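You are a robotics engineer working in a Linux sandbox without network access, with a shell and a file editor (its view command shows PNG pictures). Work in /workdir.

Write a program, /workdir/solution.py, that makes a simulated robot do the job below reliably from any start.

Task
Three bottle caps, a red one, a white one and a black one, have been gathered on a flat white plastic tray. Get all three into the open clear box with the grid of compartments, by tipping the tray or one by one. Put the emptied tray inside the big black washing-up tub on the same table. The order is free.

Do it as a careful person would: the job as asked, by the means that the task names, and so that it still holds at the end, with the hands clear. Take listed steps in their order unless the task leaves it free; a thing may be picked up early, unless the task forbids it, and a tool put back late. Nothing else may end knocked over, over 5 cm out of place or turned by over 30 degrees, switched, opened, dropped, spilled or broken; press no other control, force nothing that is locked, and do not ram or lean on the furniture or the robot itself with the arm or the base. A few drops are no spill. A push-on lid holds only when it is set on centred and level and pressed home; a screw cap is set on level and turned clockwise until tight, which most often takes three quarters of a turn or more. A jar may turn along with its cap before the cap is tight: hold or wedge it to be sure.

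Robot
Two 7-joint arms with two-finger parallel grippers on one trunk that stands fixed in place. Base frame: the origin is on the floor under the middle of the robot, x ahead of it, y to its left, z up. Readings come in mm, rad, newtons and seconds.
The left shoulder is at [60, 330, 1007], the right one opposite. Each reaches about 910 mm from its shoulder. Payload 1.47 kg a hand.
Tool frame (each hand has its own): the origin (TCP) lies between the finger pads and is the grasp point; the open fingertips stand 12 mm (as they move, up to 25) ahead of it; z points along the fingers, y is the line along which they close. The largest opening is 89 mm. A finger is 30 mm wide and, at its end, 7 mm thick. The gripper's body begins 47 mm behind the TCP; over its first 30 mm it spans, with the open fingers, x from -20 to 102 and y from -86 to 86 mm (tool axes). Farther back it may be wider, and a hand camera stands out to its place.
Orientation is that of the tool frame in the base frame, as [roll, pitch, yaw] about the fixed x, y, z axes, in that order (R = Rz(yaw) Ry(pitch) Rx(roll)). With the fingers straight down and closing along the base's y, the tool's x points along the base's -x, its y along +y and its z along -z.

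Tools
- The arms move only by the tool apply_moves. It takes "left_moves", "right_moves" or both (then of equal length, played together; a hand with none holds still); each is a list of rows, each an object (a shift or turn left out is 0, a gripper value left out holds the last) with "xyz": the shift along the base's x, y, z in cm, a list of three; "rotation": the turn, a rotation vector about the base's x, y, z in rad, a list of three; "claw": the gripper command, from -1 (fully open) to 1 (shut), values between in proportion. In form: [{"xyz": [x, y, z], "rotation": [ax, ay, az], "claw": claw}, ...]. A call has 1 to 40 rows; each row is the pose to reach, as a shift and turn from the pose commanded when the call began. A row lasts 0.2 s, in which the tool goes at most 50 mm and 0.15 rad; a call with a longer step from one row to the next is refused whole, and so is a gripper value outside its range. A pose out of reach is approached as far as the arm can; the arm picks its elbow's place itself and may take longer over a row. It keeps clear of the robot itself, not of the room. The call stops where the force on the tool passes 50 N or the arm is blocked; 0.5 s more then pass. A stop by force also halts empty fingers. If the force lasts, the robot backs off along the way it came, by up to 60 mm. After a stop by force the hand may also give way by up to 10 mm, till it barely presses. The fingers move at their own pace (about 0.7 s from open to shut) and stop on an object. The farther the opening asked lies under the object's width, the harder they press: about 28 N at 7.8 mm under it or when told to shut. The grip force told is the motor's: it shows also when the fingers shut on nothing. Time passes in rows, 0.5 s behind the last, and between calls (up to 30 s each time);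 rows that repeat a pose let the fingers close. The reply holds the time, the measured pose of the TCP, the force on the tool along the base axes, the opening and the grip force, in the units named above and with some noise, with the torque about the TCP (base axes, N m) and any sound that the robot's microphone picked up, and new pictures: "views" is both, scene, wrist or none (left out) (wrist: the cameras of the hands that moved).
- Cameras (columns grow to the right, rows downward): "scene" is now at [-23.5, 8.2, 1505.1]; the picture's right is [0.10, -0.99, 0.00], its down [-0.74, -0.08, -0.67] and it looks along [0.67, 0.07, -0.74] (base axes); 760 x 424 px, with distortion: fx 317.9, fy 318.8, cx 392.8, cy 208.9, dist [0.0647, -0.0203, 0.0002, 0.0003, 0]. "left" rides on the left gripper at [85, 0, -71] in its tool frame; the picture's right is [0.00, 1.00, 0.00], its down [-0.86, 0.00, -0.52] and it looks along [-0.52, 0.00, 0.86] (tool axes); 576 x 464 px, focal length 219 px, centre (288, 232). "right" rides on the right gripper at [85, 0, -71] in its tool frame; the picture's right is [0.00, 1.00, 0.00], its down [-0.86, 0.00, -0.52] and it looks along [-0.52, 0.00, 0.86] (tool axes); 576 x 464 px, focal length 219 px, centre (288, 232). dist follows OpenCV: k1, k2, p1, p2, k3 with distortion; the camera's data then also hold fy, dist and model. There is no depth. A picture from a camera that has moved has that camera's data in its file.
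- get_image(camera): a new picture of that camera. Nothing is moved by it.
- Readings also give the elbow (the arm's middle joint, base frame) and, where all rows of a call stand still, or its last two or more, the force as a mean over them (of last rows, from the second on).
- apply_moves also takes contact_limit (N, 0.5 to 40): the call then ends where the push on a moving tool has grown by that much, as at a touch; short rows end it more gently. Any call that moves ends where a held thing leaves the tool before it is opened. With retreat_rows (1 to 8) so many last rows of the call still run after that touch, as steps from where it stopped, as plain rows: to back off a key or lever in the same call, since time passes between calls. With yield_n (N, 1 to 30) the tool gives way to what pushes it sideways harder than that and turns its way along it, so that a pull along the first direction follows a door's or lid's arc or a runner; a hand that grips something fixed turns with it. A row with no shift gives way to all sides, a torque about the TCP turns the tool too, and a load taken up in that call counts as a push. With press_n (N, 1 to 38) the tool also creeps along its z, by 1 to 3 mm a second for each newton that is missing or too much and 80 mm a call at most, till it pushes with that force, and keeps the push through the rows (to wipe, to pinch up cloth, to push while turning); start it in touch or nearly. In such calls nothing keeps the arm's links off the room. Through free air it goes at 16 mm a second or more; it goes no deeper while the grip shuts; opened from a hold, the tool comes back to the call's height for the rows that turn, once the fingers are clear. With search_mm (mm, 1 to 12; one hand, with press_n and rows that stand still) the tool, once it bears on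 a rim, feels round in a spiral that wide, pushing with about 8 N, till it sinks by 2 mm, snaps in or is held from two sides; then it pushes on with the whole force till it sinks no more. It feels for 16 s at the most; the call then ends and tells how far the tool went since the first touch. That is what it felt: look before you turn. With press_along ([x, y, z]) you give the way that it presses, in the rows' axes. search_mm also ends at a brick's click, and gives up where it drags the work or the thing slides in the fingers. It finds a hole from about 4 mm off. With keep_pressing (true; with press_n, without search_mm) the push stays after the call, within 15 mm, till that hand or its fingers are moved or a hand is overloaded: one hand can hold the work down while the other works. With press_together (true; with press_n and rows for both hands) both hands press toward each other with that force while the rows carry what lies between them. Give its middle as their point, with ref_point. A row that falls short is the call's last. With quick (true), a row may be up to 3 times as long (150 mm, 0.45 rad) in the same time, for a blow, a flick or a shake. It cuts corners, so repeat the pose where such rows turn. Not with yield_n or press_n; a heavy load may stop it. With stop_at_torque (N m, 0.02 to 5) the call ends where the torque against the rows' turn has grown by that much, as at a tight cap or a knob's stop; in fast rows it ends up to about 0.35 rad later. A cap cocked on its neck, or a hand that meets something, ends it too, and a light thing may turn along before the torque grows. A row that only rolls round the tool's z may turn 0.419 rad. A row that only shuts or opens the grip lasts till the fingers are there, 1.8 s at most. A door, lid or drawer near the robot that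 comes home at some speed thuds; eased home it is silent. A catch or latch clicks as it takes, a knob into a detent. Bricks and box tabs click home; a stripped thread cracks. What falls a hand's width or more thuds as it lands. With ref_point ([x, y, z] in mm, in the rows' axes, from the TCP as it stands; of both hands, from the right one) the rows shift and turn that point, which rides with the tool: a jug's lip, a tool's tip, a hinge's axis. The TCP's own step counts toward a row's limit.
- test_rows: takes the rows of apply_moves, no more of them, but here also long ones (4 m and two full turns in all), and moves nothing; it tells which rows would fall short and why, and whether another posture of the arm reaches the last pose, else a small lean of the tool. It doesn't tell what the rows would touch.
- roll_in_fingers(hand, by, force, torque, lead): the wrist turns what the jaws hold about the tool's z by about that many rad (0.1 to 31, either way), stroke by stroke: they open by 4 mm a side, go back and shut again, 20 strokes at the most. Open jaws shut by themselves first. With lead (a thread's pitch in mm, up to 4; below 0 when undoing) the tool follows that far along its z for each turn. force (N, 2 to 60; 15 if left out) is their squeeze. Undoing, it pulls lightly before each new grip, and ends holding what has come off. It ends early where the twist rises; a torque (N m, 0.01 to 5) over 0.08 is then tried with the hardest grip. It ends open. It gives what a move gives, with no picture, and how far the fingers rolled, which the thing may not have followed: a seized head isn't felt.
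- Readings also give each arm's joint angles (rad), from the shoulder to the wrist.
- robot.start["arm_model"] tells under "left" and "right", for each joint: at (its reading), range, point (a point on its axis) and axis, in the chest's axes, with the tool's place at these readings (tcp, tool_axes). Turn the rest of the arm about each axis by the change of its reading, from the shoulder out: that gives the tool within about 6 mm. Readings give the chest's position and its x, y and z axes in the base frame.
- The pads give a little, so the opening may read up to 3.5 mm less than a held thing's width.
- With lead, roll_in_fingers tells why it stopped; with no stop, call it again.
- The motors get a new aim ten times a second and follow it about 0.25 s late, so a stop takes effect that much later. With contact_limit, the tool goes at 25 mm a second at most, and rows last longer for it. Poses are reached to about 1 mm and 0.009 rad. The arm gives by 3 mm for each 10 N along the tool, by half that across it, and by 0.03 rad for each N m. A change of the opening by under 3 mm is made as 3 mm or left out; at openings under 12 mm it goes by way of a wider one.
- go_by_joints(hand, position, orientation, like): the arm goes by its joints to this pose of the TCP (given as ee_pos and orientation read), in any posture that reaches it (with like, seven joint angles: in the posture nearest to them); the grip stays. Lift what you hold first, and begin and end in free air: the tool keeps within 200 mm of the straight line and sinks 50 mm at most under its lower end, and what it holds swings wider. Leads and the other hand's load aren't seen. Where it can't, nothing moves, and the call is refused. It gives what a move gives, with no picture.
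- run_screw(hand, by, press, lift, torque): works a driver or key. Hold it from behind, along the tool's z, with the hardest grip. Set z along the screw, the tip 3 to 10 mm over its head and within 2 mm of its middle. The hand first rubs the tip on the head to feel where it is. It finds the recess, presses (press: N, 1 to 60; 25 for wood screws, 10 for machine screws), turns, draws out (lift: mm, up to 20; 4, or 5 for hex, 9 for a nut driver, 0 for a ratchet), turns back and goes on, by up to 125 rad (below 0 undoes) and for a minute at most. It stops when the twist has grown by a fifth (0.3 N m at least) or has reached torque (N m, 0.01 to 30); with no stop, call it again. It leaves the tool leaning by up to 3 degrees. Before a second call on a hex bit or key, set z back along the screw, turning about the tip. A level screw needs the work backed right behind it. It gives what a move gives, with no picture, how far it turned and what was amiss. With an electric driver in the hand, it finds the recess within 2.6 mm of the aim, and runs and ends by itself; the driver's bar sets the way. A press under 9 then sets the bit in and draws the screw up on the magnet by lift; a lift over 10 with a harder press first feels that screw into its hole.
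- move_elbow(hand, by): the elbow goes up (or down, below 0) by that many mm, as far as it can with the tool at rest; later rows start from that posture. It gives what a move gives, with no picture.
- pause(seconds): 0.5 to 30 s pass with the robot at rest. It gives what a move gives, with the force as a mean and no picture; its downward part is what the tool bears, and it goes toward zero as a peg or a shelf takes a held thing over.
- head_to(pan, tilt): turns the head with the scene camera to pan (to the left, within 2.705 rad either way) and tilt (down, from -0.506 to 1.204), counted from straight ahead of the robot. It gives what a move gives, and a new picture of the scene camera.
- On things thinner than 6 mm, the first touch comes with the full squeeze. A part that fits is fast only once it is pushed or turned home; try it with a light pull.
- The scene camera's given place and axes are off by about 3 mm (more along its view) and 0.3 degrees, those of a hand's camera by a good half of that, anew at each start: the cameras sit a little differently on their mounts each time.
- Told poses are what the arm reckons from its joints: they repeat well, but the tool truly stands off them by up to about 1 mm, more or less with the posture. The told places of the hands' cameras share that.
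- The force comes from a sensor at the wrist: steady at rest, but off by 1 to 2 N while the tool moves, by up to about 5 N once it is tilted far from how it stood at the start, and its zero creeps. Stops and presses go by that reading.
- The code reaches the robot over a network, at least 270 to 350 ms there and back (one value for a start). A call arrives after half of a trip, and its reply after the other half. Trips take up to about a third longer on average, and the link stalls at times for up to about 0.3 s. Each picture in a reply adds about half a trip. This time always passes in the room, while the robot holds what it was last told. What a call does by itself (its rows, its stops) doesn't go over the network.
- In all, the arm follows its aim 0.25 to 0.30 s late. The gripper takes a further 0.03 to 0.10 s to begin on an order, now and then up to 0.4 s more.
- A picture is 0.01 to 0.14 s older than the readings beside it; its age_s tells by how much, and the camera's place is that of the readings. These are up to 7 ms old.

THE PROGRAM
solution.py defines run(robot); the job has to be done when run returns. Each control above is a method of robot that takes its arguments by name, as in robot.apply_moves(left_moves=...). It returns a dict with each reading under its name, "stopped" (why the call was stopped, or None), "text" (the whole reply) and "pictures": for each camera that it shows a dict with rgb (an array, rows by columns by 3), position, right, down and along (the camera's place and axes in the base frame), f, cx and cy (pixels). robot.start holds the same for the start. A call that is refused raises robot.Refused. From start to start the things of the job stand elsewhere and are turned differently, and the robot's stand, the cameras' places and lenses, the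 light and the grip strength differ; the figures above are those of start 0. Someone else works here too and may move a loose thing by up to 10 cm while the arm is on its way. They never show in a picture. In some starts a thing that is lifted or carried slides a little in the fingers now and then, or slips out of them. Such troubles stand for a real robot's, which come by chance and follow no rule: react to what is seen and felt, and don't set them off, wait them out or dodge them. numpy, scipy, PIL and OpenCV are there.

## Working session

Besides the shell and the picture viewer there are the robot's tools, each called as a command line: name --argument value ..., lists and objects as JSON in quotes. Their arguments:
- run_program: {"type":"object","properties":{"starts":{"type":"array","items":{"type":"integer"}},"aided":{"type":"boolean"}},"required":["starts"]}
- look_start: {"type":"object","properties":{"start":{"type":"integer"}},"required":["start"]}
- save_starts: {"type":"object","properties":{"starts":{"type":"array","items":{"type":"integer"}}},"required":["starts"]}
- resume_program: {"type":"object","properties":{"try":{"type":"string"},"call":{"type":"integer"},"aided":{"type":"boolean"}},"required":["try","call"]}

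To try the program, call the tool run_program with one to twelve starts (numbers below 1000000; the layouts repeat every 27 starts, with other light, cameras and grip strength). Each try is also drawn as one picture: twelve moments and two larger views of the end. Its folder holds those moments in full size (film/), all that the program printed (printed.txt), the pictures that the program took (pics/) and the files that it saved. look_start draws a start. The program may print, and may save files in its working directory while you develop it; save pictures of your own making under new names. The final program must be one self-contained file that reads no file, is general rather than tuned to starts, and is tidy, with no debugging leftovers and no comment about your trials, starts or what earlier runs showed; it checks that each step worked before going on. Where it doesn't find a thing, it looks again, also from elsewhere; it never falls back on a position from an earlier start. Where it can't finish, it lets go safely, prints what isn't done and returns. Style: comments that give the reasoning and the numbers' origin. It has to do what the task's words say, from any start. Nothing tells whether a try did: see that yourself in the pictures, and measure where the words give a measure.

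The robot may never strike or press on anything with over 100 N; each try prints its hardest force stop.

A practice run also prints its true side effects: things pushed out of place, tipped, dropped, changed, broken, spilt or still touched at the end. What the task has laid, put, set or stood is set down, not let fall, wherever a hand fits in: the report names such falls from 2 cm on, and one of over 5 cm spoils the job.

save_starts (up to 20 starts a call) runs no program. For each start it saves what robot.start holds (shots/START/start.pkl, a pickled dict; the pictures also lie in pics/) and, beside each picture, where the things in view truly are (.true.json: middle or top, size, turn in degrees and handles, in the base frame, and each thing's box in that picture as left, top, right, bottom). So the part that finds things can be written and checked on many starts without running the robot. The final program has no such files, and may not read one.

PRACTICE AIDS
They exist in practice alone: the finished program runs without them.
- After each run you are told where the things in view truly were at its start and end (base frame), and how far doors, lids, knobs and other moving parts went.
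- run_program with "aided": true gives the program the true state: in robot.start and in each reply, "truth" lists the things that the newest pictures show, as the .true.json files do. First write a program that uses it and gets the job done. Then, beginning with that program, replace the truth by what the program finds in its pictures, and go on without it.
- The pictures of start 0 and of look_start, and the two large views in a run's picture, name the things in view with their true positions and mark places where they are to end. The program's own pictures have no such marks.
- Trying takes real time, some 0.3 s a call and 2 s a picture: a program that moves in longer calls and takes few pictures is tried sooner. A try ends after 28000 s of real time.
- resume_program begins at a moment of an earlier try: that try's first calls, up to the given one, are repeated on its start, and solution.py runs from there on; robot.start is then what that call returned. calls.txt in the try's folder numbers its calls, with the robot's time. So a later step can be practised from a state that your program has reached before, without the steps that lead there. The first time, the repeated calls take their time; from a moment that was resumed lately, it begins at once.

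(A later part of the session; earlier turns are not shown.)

```bash
cd /workdir && ls && cat build.sh && cat src/10_geometry.py
```

```text
__pycache__
build.sh
dev
mont.py
pics
runs
shots
solution.py
src
start0
tab.py
#!/bin/bash
# build.sh fake|spy|final
cd /workdir
case $1 in
 fake) cat src/10_geometry.py dev/fake.py src/30_arm.py src/40_job.py dev/spy.py > solution.py;;
 spy) cat src/00_head.py src/10_geometry.py src/20_vision.py src/30_arm.py src/40_job.py dev/spy.py > solution.py;;
 final) cat src/00_head.py src/10_geometry.py src/20_vision.py src/30_arm.py src/40_job.py > solution.py;;
esac
python3 -m py_compile solution.py && wc -l solution.py
import heapq
from dataclasses import dataclass, replace
from itertools import compress, product

import cv2
import numpy as np
from scipy.spatial import cKDTree
from scipy.spatial.transform import Rotation

# ----------------------------------------------------------------------------
# The things, by their measured sizes. Lengths are in mm, angles in rad.
# ----------------------------------------------------------------------------
TRAY_HALF = np.array([102.0, 92.0])     # 204 x 184
TRAY_CORNER, TRAY_THICK = 43.0, 12.0
BOX_HALF = np.array([107.5, 72.5])      # its lid is hinged on the +y side
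BOX_CORNER, BOX_HIGH = 8.0, 38.0
CELLS = [np.array([u, v]) for v in (-35.5, 35.5) for u in (-70.5, 0.0, 70.5)]
LID_LEAN, LID_LONG, LID_THICK = np.radians(6), 147.0, 12.0
HINGE = np.array([0.0, 74.5, 39.0])
LATCH_HALF = np.array([37.0, 19.0])     # a flap on the lid's free edge
TUB_HALF = np.array([148.5, 180.0])     # outside of the rim
TUB_MOUTH = np.array([136.0, 166.5])    # inside of the rim
TUB_FOOT = np.array([107.0, 137.0])     # the flat part of its floor
TUB_CORNER, TUB_HIGH, TUB_FLOOR = 50.0, 135.0, 4.0
CAPS = {"white": (46.0, 16.0), "red": (42.0, 20.0), "black": (32.0, 20.0)}  # across, high
TABLE_GUESS = 880.0     # height of the table top, till it is felt
FREE_STRIP = 430.0      # the stove and the bottles begin this far behind the table's edge

# ----------------------------------------------------------------------------
# The robot, from its description and its arm model.
# ----------------------------------------------------------------------------
SHOULDER = {"left": np.array([60.0, 330.0, 1007.0]), "right": np.array([60.0, -330.0, 1007.0])}
UPPER_ARM, FOREARM = 297.7, 351.2
FOREARM_KINK = 0.2225                   # between the elbow-wrist line and the axis of joint 5
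WRIST_BACK, WRIST_ASIDE = 247.0, 76.0   # joint 6 from the TCP: back along the tool, then across
STRETCH = 634.0                         # shoulder to joint 6; 15 mm short of a straight arm
LINK_RADIUS = 44.0                      # of the wrist and the forearm's underside
ROLL_LIMIT = 2.8                        # joint 7 ends at 3.05
CAMERA_AT = np.array([85.0, 0.0, -71.0])    # in the tool's frame
OPEN = 89.0
RIGHT_SHOULDER_BLOCK = (np.array([60.0, -330.0, 900.0]), np.eye(3), np.array([75.0, 75.0, 200.0]))
UP = np.array([0.0, 0.0, 1.0])
FINGERS_DOWN = np.diag([1.0, -1.0, -1.0])   # camera on the far side: joint 7 in mid-range


def turn(vector):
    return Rotation.from_rotvec(vector).as_matrix()


def about_z(angle):
    return turn(UP * angle)


def unit(v):
    return v / np.maximum(np.linalg.norm(v, axis=-1, keepdims=True), 1e-9)


def wrap(angle, period=2 * np.pi):
    return (angle + period / 2) % period - period / 2


def hand_down(yaw, tilt=0.0):
    """Fingers down, camera toward `yaw`, fingertips tilted that way; the pads stay upright."""
    return about_z(yaw) @ turn([0.0, -tilt, 0.0]) @ FINGERS_DOWN


def tip_ahead(width):
    """How far the fingertips stand ahead of the TCP: they swing forward as they close."""
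    return float(np.interp(width, [0, 12, 32, 49, 70, 89], [25, 25, 24, 22, 18, 12]))


@dataclass(frozen=True)
class Place:
    """Where a thing stands: the middle of its foot and its turn about the vertical."""
    x: float
    y: float
    z: float
    yaw: float = 0.0

    @property
    def origin(self):
        return np.array([self.x, self.y, self.z])

    @property
    def axes(self):
        return about_z(self.yaw)

    def to_base(self, local):
        return self.origin + np.asarray(local, float) @ self.axes.T

    def to_local(self, points):
        return (np.asarray(points, float) - self.origin) @ self.axes

    def apart(self, other):
        return float(np.hypot(self.x - other.x, self.y - other.y))


def outline(half, corner, count):
    """Points round a rectangle with rounded corners, evenly spaced, and their outward normals."""
    angle = (np.arange(240) + 0.5) * 2 * np.pi / 240
    normal = np.c_[np.cos(angle), np.sin(angle)]
    dense = np.sign(normal) * (half - corner) + corner * normal
    dense, angle = np.vstack([dense, dense[:1]]), np.r_[angle, angle[0] + 2 * np.pi]
    run = np.r_[0, np.cumsum(np.linalg.norm(np.diff(dense, axis=0), axis=1))]
    at = (np.arange(count) + 0.5) * run[-1] / count
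    x, y, a = (np.interp(at, run, v) for v in (dense[:, 0], dense[:, 1], angle))
    return np.c_[x, y, 0 * x], np.c_[np.cos(a), np.sin(a), 0 * a]


# ----------------------------------------------------------------------------
# Keeping clear. The robot avoids only itself, so the hand and forearm are
# modelled as balls (x, y, z, radius) and the room as blocks.
# ----------------------------------------------------------------------------
def finger_balls(width):
    tip = tip_ahead(width)
    balls = []
    for side in (-1, 1):
        balls += [(x, side * (width / 2 + 3.5), tip - 3.5, 3.5) for x in (-12, 0, 12)]
        balls += [(x, side * (width / 2 + 6), tip - back, 6)
                  for x in (-9.5, 9.5) for back in (16, 28, 40)]
    return np.array(balls)


def body_balls(width):
    """The hand behind its fingers, as outlined in side views from the other hand's camera."""
    tip = tip_ahead(width)
    balls = [(90, 0, -83, 22), (62, 0, -106, 12),           # camera and its stalk
             (-42, 0, -92, 20), (-42, 0, -108, 20),         # cable block opposite to it
             (0, -45, -163, 10)]                            # plug on the flange
    balls += [(0, 0, z, 41) for z in (-140, -170, -200)]
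    balls += [(2, y, z, 30) for y in (-23, 0, 23) for z in (-77, -100, -125)]
    for side in (-1, 1):
        root = np.array([0, side * (width / 2 + 8), tip - 45])
        knee = np.array([0, side * (44 + 0.375 * width), -37 - 0.32 * width])
        balls += [(*(root + k * (knee - root)), 11) for k in (0, 0.33, 0.67, 1)]
        balls += [(x, side * 42, -58, 11) for x in (-12, 18)]
    return np.array(balls)


def hand_balls(width):
    return np.vstack([finger_balls(width), body_balls(width)])


def sight_balls(width, holding):
    """What hides things from the hand's own camera: fingers, linkage, the body's front,
    and a held cap."""
    tip = tip_ahead(width)
    balls = [(x, side * (width / 2 + 4 + 0.08 * back), tip - back, 5 + 0.08 * back)
             for side in (-1, 1) for x in (-11, -4, 4, 11) for back in np.arange(3, 50, 6)]
    for side in (-1, 1):
        root = np.array([0, side * (width / 2 + 8), tip - 45])
        knee = np.array([0, side * (44 + 0.375 * width), -37 - 0.32 * width])
        balls += [(*(root + k * (knee - root) + [x, 0, 0]), 12) for k in np.linspace(0, 1, 8) for x in (-8, 8)]
    balls += [(22, y, -58 - back, 14) for y in range(-50, 51, 10) for back in (0, 12)]
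    return np.array(balls + [(0, 0, tip - 6, 0.6 * width)] * holding)


def posture(hand, p, R):
    """Balls of the wrist and forearm for tool poses (n x 3, n x 3 x 3), with the elbow up,
    the turn of joint 7, and whether the arm can take each pose. Joint 6 lies off the tool's axis, toward the
    forearm, so it and the elbow are found by turns."""
    shoulder, z = SHOULDER[hand], R[:, :, 2]
    flange = p - WRIST_BACK * z
    forearm = unit(flange - shoulder)
    for _ in range(4):
        bend = np.sum(forearm * z, axis=1, keepdims=True)
        aside = -unit(forearm - bend * z)
        wrist = flange + WRIST_ASIDE * aside
        span = np.linalg.norm(wrist - shoulder, axis=1, keepdims=True)
        out = (wrist - shoulder) / span
        over = unit(UP - out * out[:, 2:])
        along = np.clip((span ** 2 + UPPER_ARM ** 2 - FOREARM ** 2) / (2 * span), 0, UPPER_ARM)
        elbow = shoulder + along * out + np.sqrt(UPPER_ARM ** 2 - along ** 2) * over
        line = unit(wrist - elbow)
        forearm = np.cos(FOREARM_KINK) * line + np.sin(FOREARM_KINK) * np.cross(
            np.cross(over, out), line)
    roll = np.arccos(np.clip(-np.sum(aside * R[:, :, 0], axis=1), -1, 1))
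    able = (span[:, 0] < STRETCH) & (span[:, 0] > 260) & (roll < ROLL_LIMIT) & (bend[:, 0] < 0.95)
    hinge = np.cross(z, aside)
    centres = [flange + 12 * z, flange + 30 * z + 35 * aside, wrist + 45 * hinge, wrist - 45 * hinge]
    centres += [wrist + k * (elbow - wrist) for k in np.linspace(0, 1, 7)]
    return np.stack(centres, axis=1), roll, able


def roll_of(hand, p, R):
    return posture(hand, p, R)[1]


def block(place, centre, half, lean=0.0):
    return place.to_base(centre), place.axes @ turn([-lean, 0.0, 0.0]), np.array(half, float)


def lid_blocks(box):
    """The open lid, and the latch that stands up from its free edge."""
    slope = turn([-LID_LEAN, 0.0, 0.0])
    return [block(box, HINGE + slope @ [0, LID_THICK / 2, LID_LONG / 2],
                  [BOX_HALF[0] + 1, LID_THICK / 2 + 2, LID_LONG / 2 + 2], LID_LEAN),
            block(box, HINGE + slope @ [0, -1, LID_LONG + LATCH_HALF[1]], [LATCH_HALF[0], 12, LATCH_HALF[1]])]


def upright_block(place, half, high):
    return block(place, [0, 0, high / 2], [*half, high / 2])


def clearance(hand, p, R, balls, blocks):
    """The least gap between the arm and the blocks at each pose; -1000 where it can't get."""
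    links, _, able = posture(hand, p, R)
    centres = np.concatenate([p[:, None] + balls[:, :3] @ R.transpose(0, 2, 1), links], axis=1)
    radii = np.r_[balls[:, 3], np.full(links.shape[1], LINK_RADIUS)]
    gap = np.full(len(p), 1000.0)
    for middle, axes, half in blocks:
        beyond = np.abs((centres - middle) @ axes) - half
        distance = np.linalg.norm(np.maximum(beyond, 0), axis=2) + np.minimum(beyond.max(axis=2), 0)
        gap = np.minimum(gap, (distance - radii).min(axis=1))
    return np.where(able, gap, -1000.0)


def between(a, b, share):
    """Poses on the straight way from pose a to pose b."""
    share = np.asarray(share, float)[:, None]
    swing = Rotation.from_matrix(b[1] @ a[1].T).as_rotvec()
    return a[0] + share * (b[0] - a[0]), turn(share * swing) @ a[1]


def way_length(a, b):
    """Shift or turn, whichever takes longer; a row allows 333 mm of shift for 1 rad of turn."""
    angle = np.arccos(np.clip((np.sum(a[1] * b[1]) - 1) / 2, -1, 1))
    return max(np.linalg.norm(b[0] - a[0]), 333 * angle)


def route(hand, start, goal, balls, blocks, margin, seed=0):
    """A clear way from start to goal as a list of poses, or None. If the straight way is
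    blocked, poses are drawn round it, each is joined to its neighbours, and the shortest chain
    of clear joins is taken. Near its ends a way may be as tight as they are."""
    ends = [(p, clearance(hand, p[None], R[None], balls, blocks)[0]) for p, R in (start, goal)]

    def free(p, R):
        need = np.minimum.reduce([gap - 1.5 + 0.1 * np.linalg.norm(p - end, axis=1) for end, gap in ends])
        return clearance(hand, p, R, balls, blocks) >= np.clip(need, -20, margin)

    def clear(a, b):
        return free(*between(a, b, np.linspace(0, 1, int(way_length(a, b) / 15) + 2)[1:])).all()

    if clear(start, goal):
        return [goal]
    draw = np.random.default_rng(seed)
    p, R = between(start, goal, np.clip(draw.uniform(-0.3, 1.3, 5000), 0, 1))
    spread = draw.uniform(0.05, 1, (len(p), 1))
    p = p + spread * draw.uniform([-300, -220, -40], [180, 220, 280], p.shape)
    R = turn(spread * draw.normal(0, [0.25, 0.25, 0.6], p.shape)) @ R
    stops = [start, goal] + list(compress(zip(p, R), free(p, R)))[:1200]
    # Two turns that differ by 1 rad lie 1.4 apart as matrices; it counts as 333 mm.
    spots = np.array([np.r_[p, 235 * R.ravel()] for p, R in stops])
    neighbours = cKDTree(spots).query(spots, min(24, len(stops)))
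    came_from, queue = {}, [(0.0, 0.0, 0, 0)]
    while queue and 1 not in came_from:     # A*; a join is tested only when its turn comes
        _, length, here, before = heapq.heappop(queue)
        if here in came_from or (here and not clear(stops[before], stops[here])):
            continue
        came_from[here] = before
        left = np.linalg.norm(spots - spots[1], axis=1)
        for apart, there in [*zip(neighbours[0][here], neighbours[1][here]), (left[here], 1)]:
            if there not in came_from:
                heapq.heappush(queue, (length + apart + 1.5 * left[there], length + apart, there, here))
    if 1 not in came_from:
        return None
    chain = [1]
    while chain[0]:
        chain.insert(0, came_from[chain[0]])
    way = []
    while len(chain) > 1:       # skip every stop that can be skipped
        far = next(k for k in range(len(chain) - 1, 0, -1) if k == 1 or clear(stops[chain[0]], stops[chain[k]]))
        chain = chain[far:]
        way.append(stops[chain[0]])
    return way
```

```bash
cd /workdir && cat src/20_vision.py
```

```text
# ----------------------------------------------------------------------------
# Seeing. There is no depth, but every thing has a known shape and stands on a
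# known plane. So its outline is projected into the picture for many places,
# and the place wins at which the picture's edges run along that outline.
# ----------------------------------------------------------------------------
class View:
    """A picture with its camera. `hidden` are balls that block the sight, such as the fingers."""

    def __init__(self, picture, hidden=()):
        self.picture = picture
        self.eye = np.array(picture["position"], float)
        self.axes = np.c_[picture["right"], picture["down"], picture["along"]]
        # Logarithms turn exposure and shade into offsets; the 8 drowns the grain in the dark.
        red, green, blue = np.log(picture["rgb"].astype(np.float32) + 8).transpose(2, 0, 1)
        light = (red + green + blue) / 3
        self.layers = {"light": light, "dark": -light, "red": red - (green + blue) / 2,
                       "green": green - (red + blue) / 2}
        self.open = np.zeros(light.shape, np.float32)
        self.open[3:-3, 3:-3] = 1
        for ball in hidden:
            depth = (ball[:3] - self.eye) @ self.axes[:, 2]
            if depth > ball[3]:
                middle = tuple(int(v) for v in self.pixels(ball[:3]))
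                cv2.circle(self.open, middle, int(picture["f"] * ball[3] / depth) + 3, 0, -1)
        self.slopes = {}

    def pixels(self, points):
        x, y, depth = np.moveaxis((points - self.eye) @ self.axes, -1, 0)
        x, y = x / np.maximum(depth, 1), y / np.maximum(depth, 1)
        k1, k2, p1, p2, k3 = self.picture.get("dist", np.zeros(5))
        r = np.minimum(x * x + y * y, 3)    # far outside the picture the lens model folds back
        gain = 1 + r * (k1 + r * (k2 + r * k3))
        x, y = (x * gain + 2 * p1 * x * y + p2 * (r + 2 * x * x),
                y * gain + 2 * p2 * x * y + p1 * (r + 2 * y * y))
        f = self.picture["f"]
        return np.clip(np.stack([self.picture["cx"] + f * x,
                                 self.picture["cy"] + self.picture.get("fy", f) * y], -1), -9999, 9999)

    def read(self, image, pixels):
        flat = pixels.reshape(-1, 2).astype(np.float32)
        rows = np.resize(flat, (len(flat) // 512 + 1, 512, 2))      # remap takes no long rows
        values = cv2.remap(image, rows, None, cv2.INTER_LINEAR)
        return values.reshape(-1, *image.shape[2:])[:len(flat)].reshape(pixels.shape[:-1] + image.shape[2:])

    def shows(self, points):
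        return self.read(self.open, self.pixels(points)) > 0.9

    def level(self, layer, points):
        """A layer's value at points; nan where they are hidden."""
        return np.where(self.shows(points), self.read(self.layers[layer], self.pixels(points)), np.nan)

    def slope(self, layer, blur):
        """The layer's gradient, scaled so that a sharp step of 1 gives 1."""
        if (layer, blur) not in self.slopes:
            down, right = np.gradient(cv2.GaussianBlur(self.layers[layer], (0, 0), blur))
            self.slopes[layer, blur] = np.dstack([right, down]) * np.float32(2.5 * blur)
        return self.slopes[layer, blur]

    def blur_for(self, step, point):
        """The blur, in pixels, that lets a search in steps of `step` mm miss nothing."""
        size = 0.6 * step * self.picture["f"] / np.linalg.norm(point - self.eye)
        return 2.0 ** np.round(np.log2(max(size, 1)))


def slab(half, corner, high, count, origin=(0, 0, 0), axes=np.eye(3), foot=None, without=None):
    """The two rims of a slab with rounded corners, as rows of (point, way along the rim,
    normal of the face, normal of the side). `without` is a side to leave out."""
    top, normal = outline(np.array(half, float), corner, count)
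    base = top if foot is None else top * [*(foot / half), 1]
    side = unit(normal * high - UP * np.sum((top - base) * normal, axis=1, keepdims=True))
    rims = np.concatenate([np.stack([points, np.cross(face, normal), face + 0 * normal, side], axis=1)
                           for points, face in ((top + UP * high, UP), (base, -UP))])
    if without is not None:
        rims = rims[rims[:, 3] @ without < 0.9]
    rims = rims @ axes.T
    rims[:, 0] += origin
    return rims


@dataclass(frozen=True)
class Shape:
    rims: np.ndarray
    layer: str              # it stands out from its surroundings in this layer
    period: float           # the turn after which it looks the same; 0 if it is round
    faint: float = 0.12     # edges with a smaller step count for less
    least: float = 0.5      # the agreement that it takes to be believed

    @property
    def radius(self):
        return np.linalg.norm(self.rims[:, 0, :2], axis=1).max()

    def agreement(self, view, places, blur, faint=None):
        """For places (n x 4), how well the picture's edges follow the outline: the sum over its
        points of -1 to 1, the number of points that show, and the number it has."""
        points, along, face, side = self.rims.transpose(1, 0, 2)
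        axes = turn(places[:, 3:] * UP)
        eye = np.einsum("ni,nij->nj", view.eye - places[:, :3], axes)
        # A rim lies on the outline where just one of the two surfaces that meet in it shows.
        sense = (np.sign(eye @ face.T - np.sum(face * points, axis=1))
                 - np.sign(eye @ side.T - np.sum(side * points, axis=1))) / 2
        which, k = np.nonzero(sense)
        at = places[which, :3] + np.einsum("nij,nj->ni", axes[which], points[k])
        pixels = view.pixels(at)
        way = unit(view.pixels(at + np.einsum("nij,nj->ni", axes[which], along[k])) - pixels)
        slope = view.read(view.slope(self.layer, blur), pixels)
        inward = sense[which, k] * (slope[:, 0] * way[:, 1] - slope[:, 1] * way[:, 0])
        fit = inward / np.sqrt(np.sum(slope ** 2, axis=1) + (faint or self.faint) ** 2)
        shown = view.read(view.open, pixels)
        return [np.bincount(which, weights, len(places)) for weights in (fit * shown, shown, None)]

    def score(self, view, places, blur, faint=None):
        """A point that shows and does not agree speaks against a place; a hidden one is silent."""
        parts = [self.agreement(view, places[k:k + 4000], blur, faint) for k in range(0, len(places), 4000)]
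        return np.concatenate([fit - 0.25 * shown for fit, shown, _ in parts])

    def settle(self, view, place, step):
        """Climbs to the nearest best place, in ever smaller steps and with ever less blur."""
        moves = np.array(list(product((0, -1, 1), (0, -1, 1), (0,),
                                      (0, -1 / self.radius, 1 / self.radius) if self.period else (0,))))
        for _ in range(60):
            # Strong edges must not level off here, or the peak would be flat.
            best = np.argmax(self.agreement(view, place + step * moves, view.blur_for(step, place[:3]), 0.8)[0])
            place, step = place + step * moves[best], step if best else step / 2
            if step < 0.3:
                break
        return place

    def search(self, view, places, step, accept=lambda place: True, share=0.25):
        """The best of places that lie `step` apart, made exact; None if it is not to be believed
        or less than `share` of its outline shows."""
        if not len(places):
            return None
        score = self.score(view, places, view.blur_for(step, places[:, :3].mean(axis=0)))
        best, best_score = None, -np.inf
        for _ in range(8):
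            first = places[np.argmax(score)]
            score[(np.linalg.norm(places[:, :2] - first[:2], axis=1) < 2.5 * step)
                  & (np.abs(wrap(places[:, 3] - first[3], self.period or 1)) * self.radius < 2.5 * step)] = -np.inf
            place = self.settle(view, first, step / 2)
            (fit,), (shown,), (count,) = self.agreement(view, place[None], view.blur_for(2.5, place[:3]))
            if DEBUG: print('   ', place.round(1), round(fit / max(shown, 1), 2), round(shown / count, 2), round(fit - .25 * shown, 1), accept(Place(*place)))
            if shown > share * count and fit > self.least * shown and fit - 0.25 * shown > best_score \
                    and accept(Place(*place)):
                best, best_score = Place(*place), fit - 0.25 * shown
                LAST[:] = fit / shown, shown / count
        return best


DEBUG = False
LAST = [0, 0]
LID_AXES = turn([np.pi / 2 - LID_LEAN, 0.0, 0.0])   # its y runs up the lid, its z toward the box
TRAY = Shape(slab(TRAY_HALF, TRAY_CORNER, TRAY_THICK, 64), "light", np.pi, least=0.6)
BOX = Shape(np.concatenate([
    slab(BOX_HALF, BOX_CORNER, BOX_HIGH, 72, foot=BOX_HALF - [2, 1]),
    slab([BOX_HALF[0], LID_LONG / 2], BOX_CORNER, LID_THICK, 48, axes=LID_AXES, without=[0, -1, 0],
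         origin=HINGE + LID_AXES @ [0, LID_LONG / 2, -LID_THICK]),
    slab(LATCH_HALF, 2, 2, 16, axes=LID_AXES, without=[0, -1, 0],
         origin=HINGE + LID_AXES @ [0, LID_LONG + LATCH_HALF[1], 7])]), "light", 2 * np.pi, least=0.45)
# The tub's glossy rim is as bright as the table, so it is the dark mouth inside it that shows.
TUB = Shape(np.concatenate([slab(TUB_MOUTH, TUB_CORNER, TUB_HIGH + 3, 80, foot=TUB_FOOT - [0, 4]),
                            slab(TUB_MOUTH, TUB_CORNER, 0.1, 60, origin=UP * (TUB_HIGH + 3))]), "dark", np.pi)


def cap_shape(colour, on_side=False):
    across, high = CAPS[colour]
    radius, layer = across / 2, {"white": "light", "red": "red", "black": "dark"}[colour]
    faint = 0.04 if colour == "white" else 0.2      # on the tray, white shows by its shading only
    if on_side:
        axes = turn([np.pi / 2, 0.0, 0.0])
        return Shape(slab([radius] * 2, radius, high, 32, [0, high / 2, radius], axes), layer, np.pi, faint, 0.7)
    if colour == "white":                           # its side is darker than its top and the tray
        return Shape(slab([radius] * 2, radius, 0.1, 32, UP * high), layer, 0, faint, 0.6)
    return Shape(slab([radius] * 2, radius, high, 32), layer, 0, faint, 0.6)


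def grid(xs, ys, z, yaws=(0.0,)):
    return np.stack(np.meshgrid(xs, ys, z, yaws, indexing="ij"), axis=-1).reshape(-1, 4)


def span(middle, reach, step):
    return middle + step * np.arange(-(reach // step), reach // step + 1)


def turns(shape, step):
    return np.arange(0, shape.period, step / shape.radius)


def within(place, half, points, margin=0.0):
    return np.all(np.abs(place.to_local(points)[..., :2]) < half + margin, axis=-1)


def find_things(view, z, found):
    """Adds what a picture of the whole table shows of tray, box and tub to those found."""
    step = 12.0
    spots = grid(np.arange(380, 1000, step), np.arange(-750, 750, step), z)[:, :3]
    smooth = view.read(cv2.medianBlur(view.layers["light"], 5), view.pixels(spots))
    shown = view.shows(spots)
    table = np.median(smooth[shown])    # most of that region is table top
    found = dict(found)
    for name, shape, likely in (("tray", TRAY, smooth > table + 0.3), ("box", BOX, smooth > table + 0.15),
                                ("tub", TUB, smooth < table - 0.5)):
        if name not in found:
            likely = likely & shown
            for other in found.values():
                likely &= np.linalg.norm(spots - other.origin, axis=1) > 150
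            places = np.vstack([np.c_[spots[likely], np.full(likely.sum(), yaw)] for yaw in turns(shape, 1.5 * step)])
            place = shape.search(view, places, step, share=0.6)
            if place:
                found[name] = place
    return found


def find_near(shape, view, guess, reach):
    """A thing within `reach` of where it is thought to be; it may have turned by as much."""
    step = min(reach / 2, 12.0)
    yaws = span(guess.yaw, min(reach / shape.radius, shape.period / 2), step / shape.radius)
    places = grid(span(guess.x, reach, step), span(guess.y, reach, step), guess.z, yaws)
    return shape.search(view, places, step, lambda place: place.apart(guess) < 1.5 * reach)


def looks_like(colour, view, middles):
    """Whether the colour round these points (n x 3) is the cap's, judged against a ring outside it."""
    ring = outline(np.ones(2), 1.0, 8)[0] * CAPS[colour][0]
    inner, outer = middles[:, None] + 0.17 * ring, middles[:, None] + 0.85 * ring
    redness, light = (np.median(view.read(view.layers[layer], view.pixels(inner)), axis=1)
                      for layer in ("red", "light"))
    lighter = light - np.median(view.read(view.layers["light"], view.pixels(outer)), axis=1)
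    # Red caps read 0.6 to 1.1 in redness, all else under 0.25.
    right = {"red": redness > 0.4, "black": (redness < 0.3) & (lighter < -0.35),
             "white": (redness < 0.3) & (lighter > -0.25)}[colour]
    return right & view.shows(middles)


def find_cap(view, colour, spots, on_side=False):
    """A cap at one of the spots (n x 3, about 4 mm apart), or None."""
    shape, (across, high) = cap_shape(colour, on_side), CAPS[colour]
    top = UP * (0.75 * across if on_side else high)
    spots = spots[looks_like(colour, view, spots + top)]
    yaws = turns(shape, 8) if on_side else [0.0]
    places = np.vstack([np.c_[spots, np.full(len(spots), yaw)] for yaw in yaws])
    return shape.search(view, places, 4.0, lambda place: looks_like(colour, view, (place.origin + top)[None])[0],
                        share=0.45)


def table_spots(view, tray, box, tub, edge):
    """Where a cap can stand within 330 mm of the camera's foot: on the tray or the free table."""
    spots = grid(span(view.eye[0], 330, 4), span(view.eye[1], 330, 4), edge.z)[:, :3]
    deep = edge.to_local(spots)[:, 0]
    spots = spots[(deep > 0) & (deep < FREE_STRIP - 20) & ~within(box, BOX_HALF, spots, 10)
                  & ~within(tub, TUB_FOOT, spots, 20)]
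    spots[within(tray, TRAY_HALF, spots), 2] += TRAY_THICK
    return spots


def cell_with_cap(view, colour, box, cells):
    """The one of these compartments in which the cap lies, or None. Screws lie 4 to 8 mm
    over the table there, and the cap's middle cannot come closer to a wall than its radius."""
    play = 35 - CAPS[colour][0] / 2 + 4
    spots = box.to_base(np.vstack([grid(span(CELLS[k][0], play, 3), span(CELLS[k][1], play, 3), 7.0)[:, :3]
                                   for k in cells]))
    cap = find_cap(view, colour, spots) or find_cap(view, colour, spots - UP * 3, on_side=True)
    if cap is None:
        return None
    off = np.abs(np.array(CELLS)[cells] - box.to_local(cap.origin)[:2]).max(axis=1)
    return cells[np.argmin(off)] if off.min() < play + 5 else None


def find_edge(view, tray):
    """The table's front edge in a picture from above, as a place whose x points into the table:
    the line across which the colour changes all along it. Bands 4 to 16 mm to either side are
    compared, so that the thin gaps between the planks do not count."""
    along = np.r_[-300:-125:8, 125:300:8]       # left and right of the tray, which may cover it

    def change(places, depths):
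        axes = turn(places[:, 3:] * UP)
        line = places[:, None, :3] + along[:, None] * axes[:, None, :, 1]
        inside, outside = (line[:, :, None] + side * np.array(depths)[:, None] * axes[:, None, None, :, 0]
                           for side in (1, -1))
        steps = [np.median(view.level(layer, outside), axis=2) - np.median(view.level(layer, inside), axis=2)
                 for layer in ("light", "green")]
        size = np.hypot(steps[0], 4 * steps[1])     # the ground is greener; hue steps are small
        size = size / np.hypot(size, 0.35)
        return np.nansum(size, axis=1), np.isfinite(size).sum(axis=1)

    places = grid(np.arange(tray.x - 300, tray.x, 4), tray.y, tray.z, np.radians(np.arange(-20, 21, 1.0)))
    total, shown = change(places, [4, 10, 16])
    best = np.argmax(total - 0.4 * shown)
    if DEBUG: print('edge', places[best], total[best] / shown[best], shown[best])
    if shown[best] < 12 or total[best] < 0.5 * shown[best]:
        return None
    x, _, _, yaw = places[best]
    places = grid(span(x, 8, 0.5), tray.y, tray.z, span(yaw, 0.03, 0.004))
    return Place(*places[np.argmax(change(places, [1.5])[0])])


def tray_in_tub(view, tub):
    """In the tub's shade the tray is grey, but still well lighter than the black floor."""
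    places = grid(span(tub.x, 40, 8), span(tub.y, 70, 8), tub.z + TUB_FLOOR, turns(TRAY, 12))
    return TRAY.search(view, places, 8.0, lambda place: within(tub, TUB_FOOT - 45, place.origin)) is not None
```

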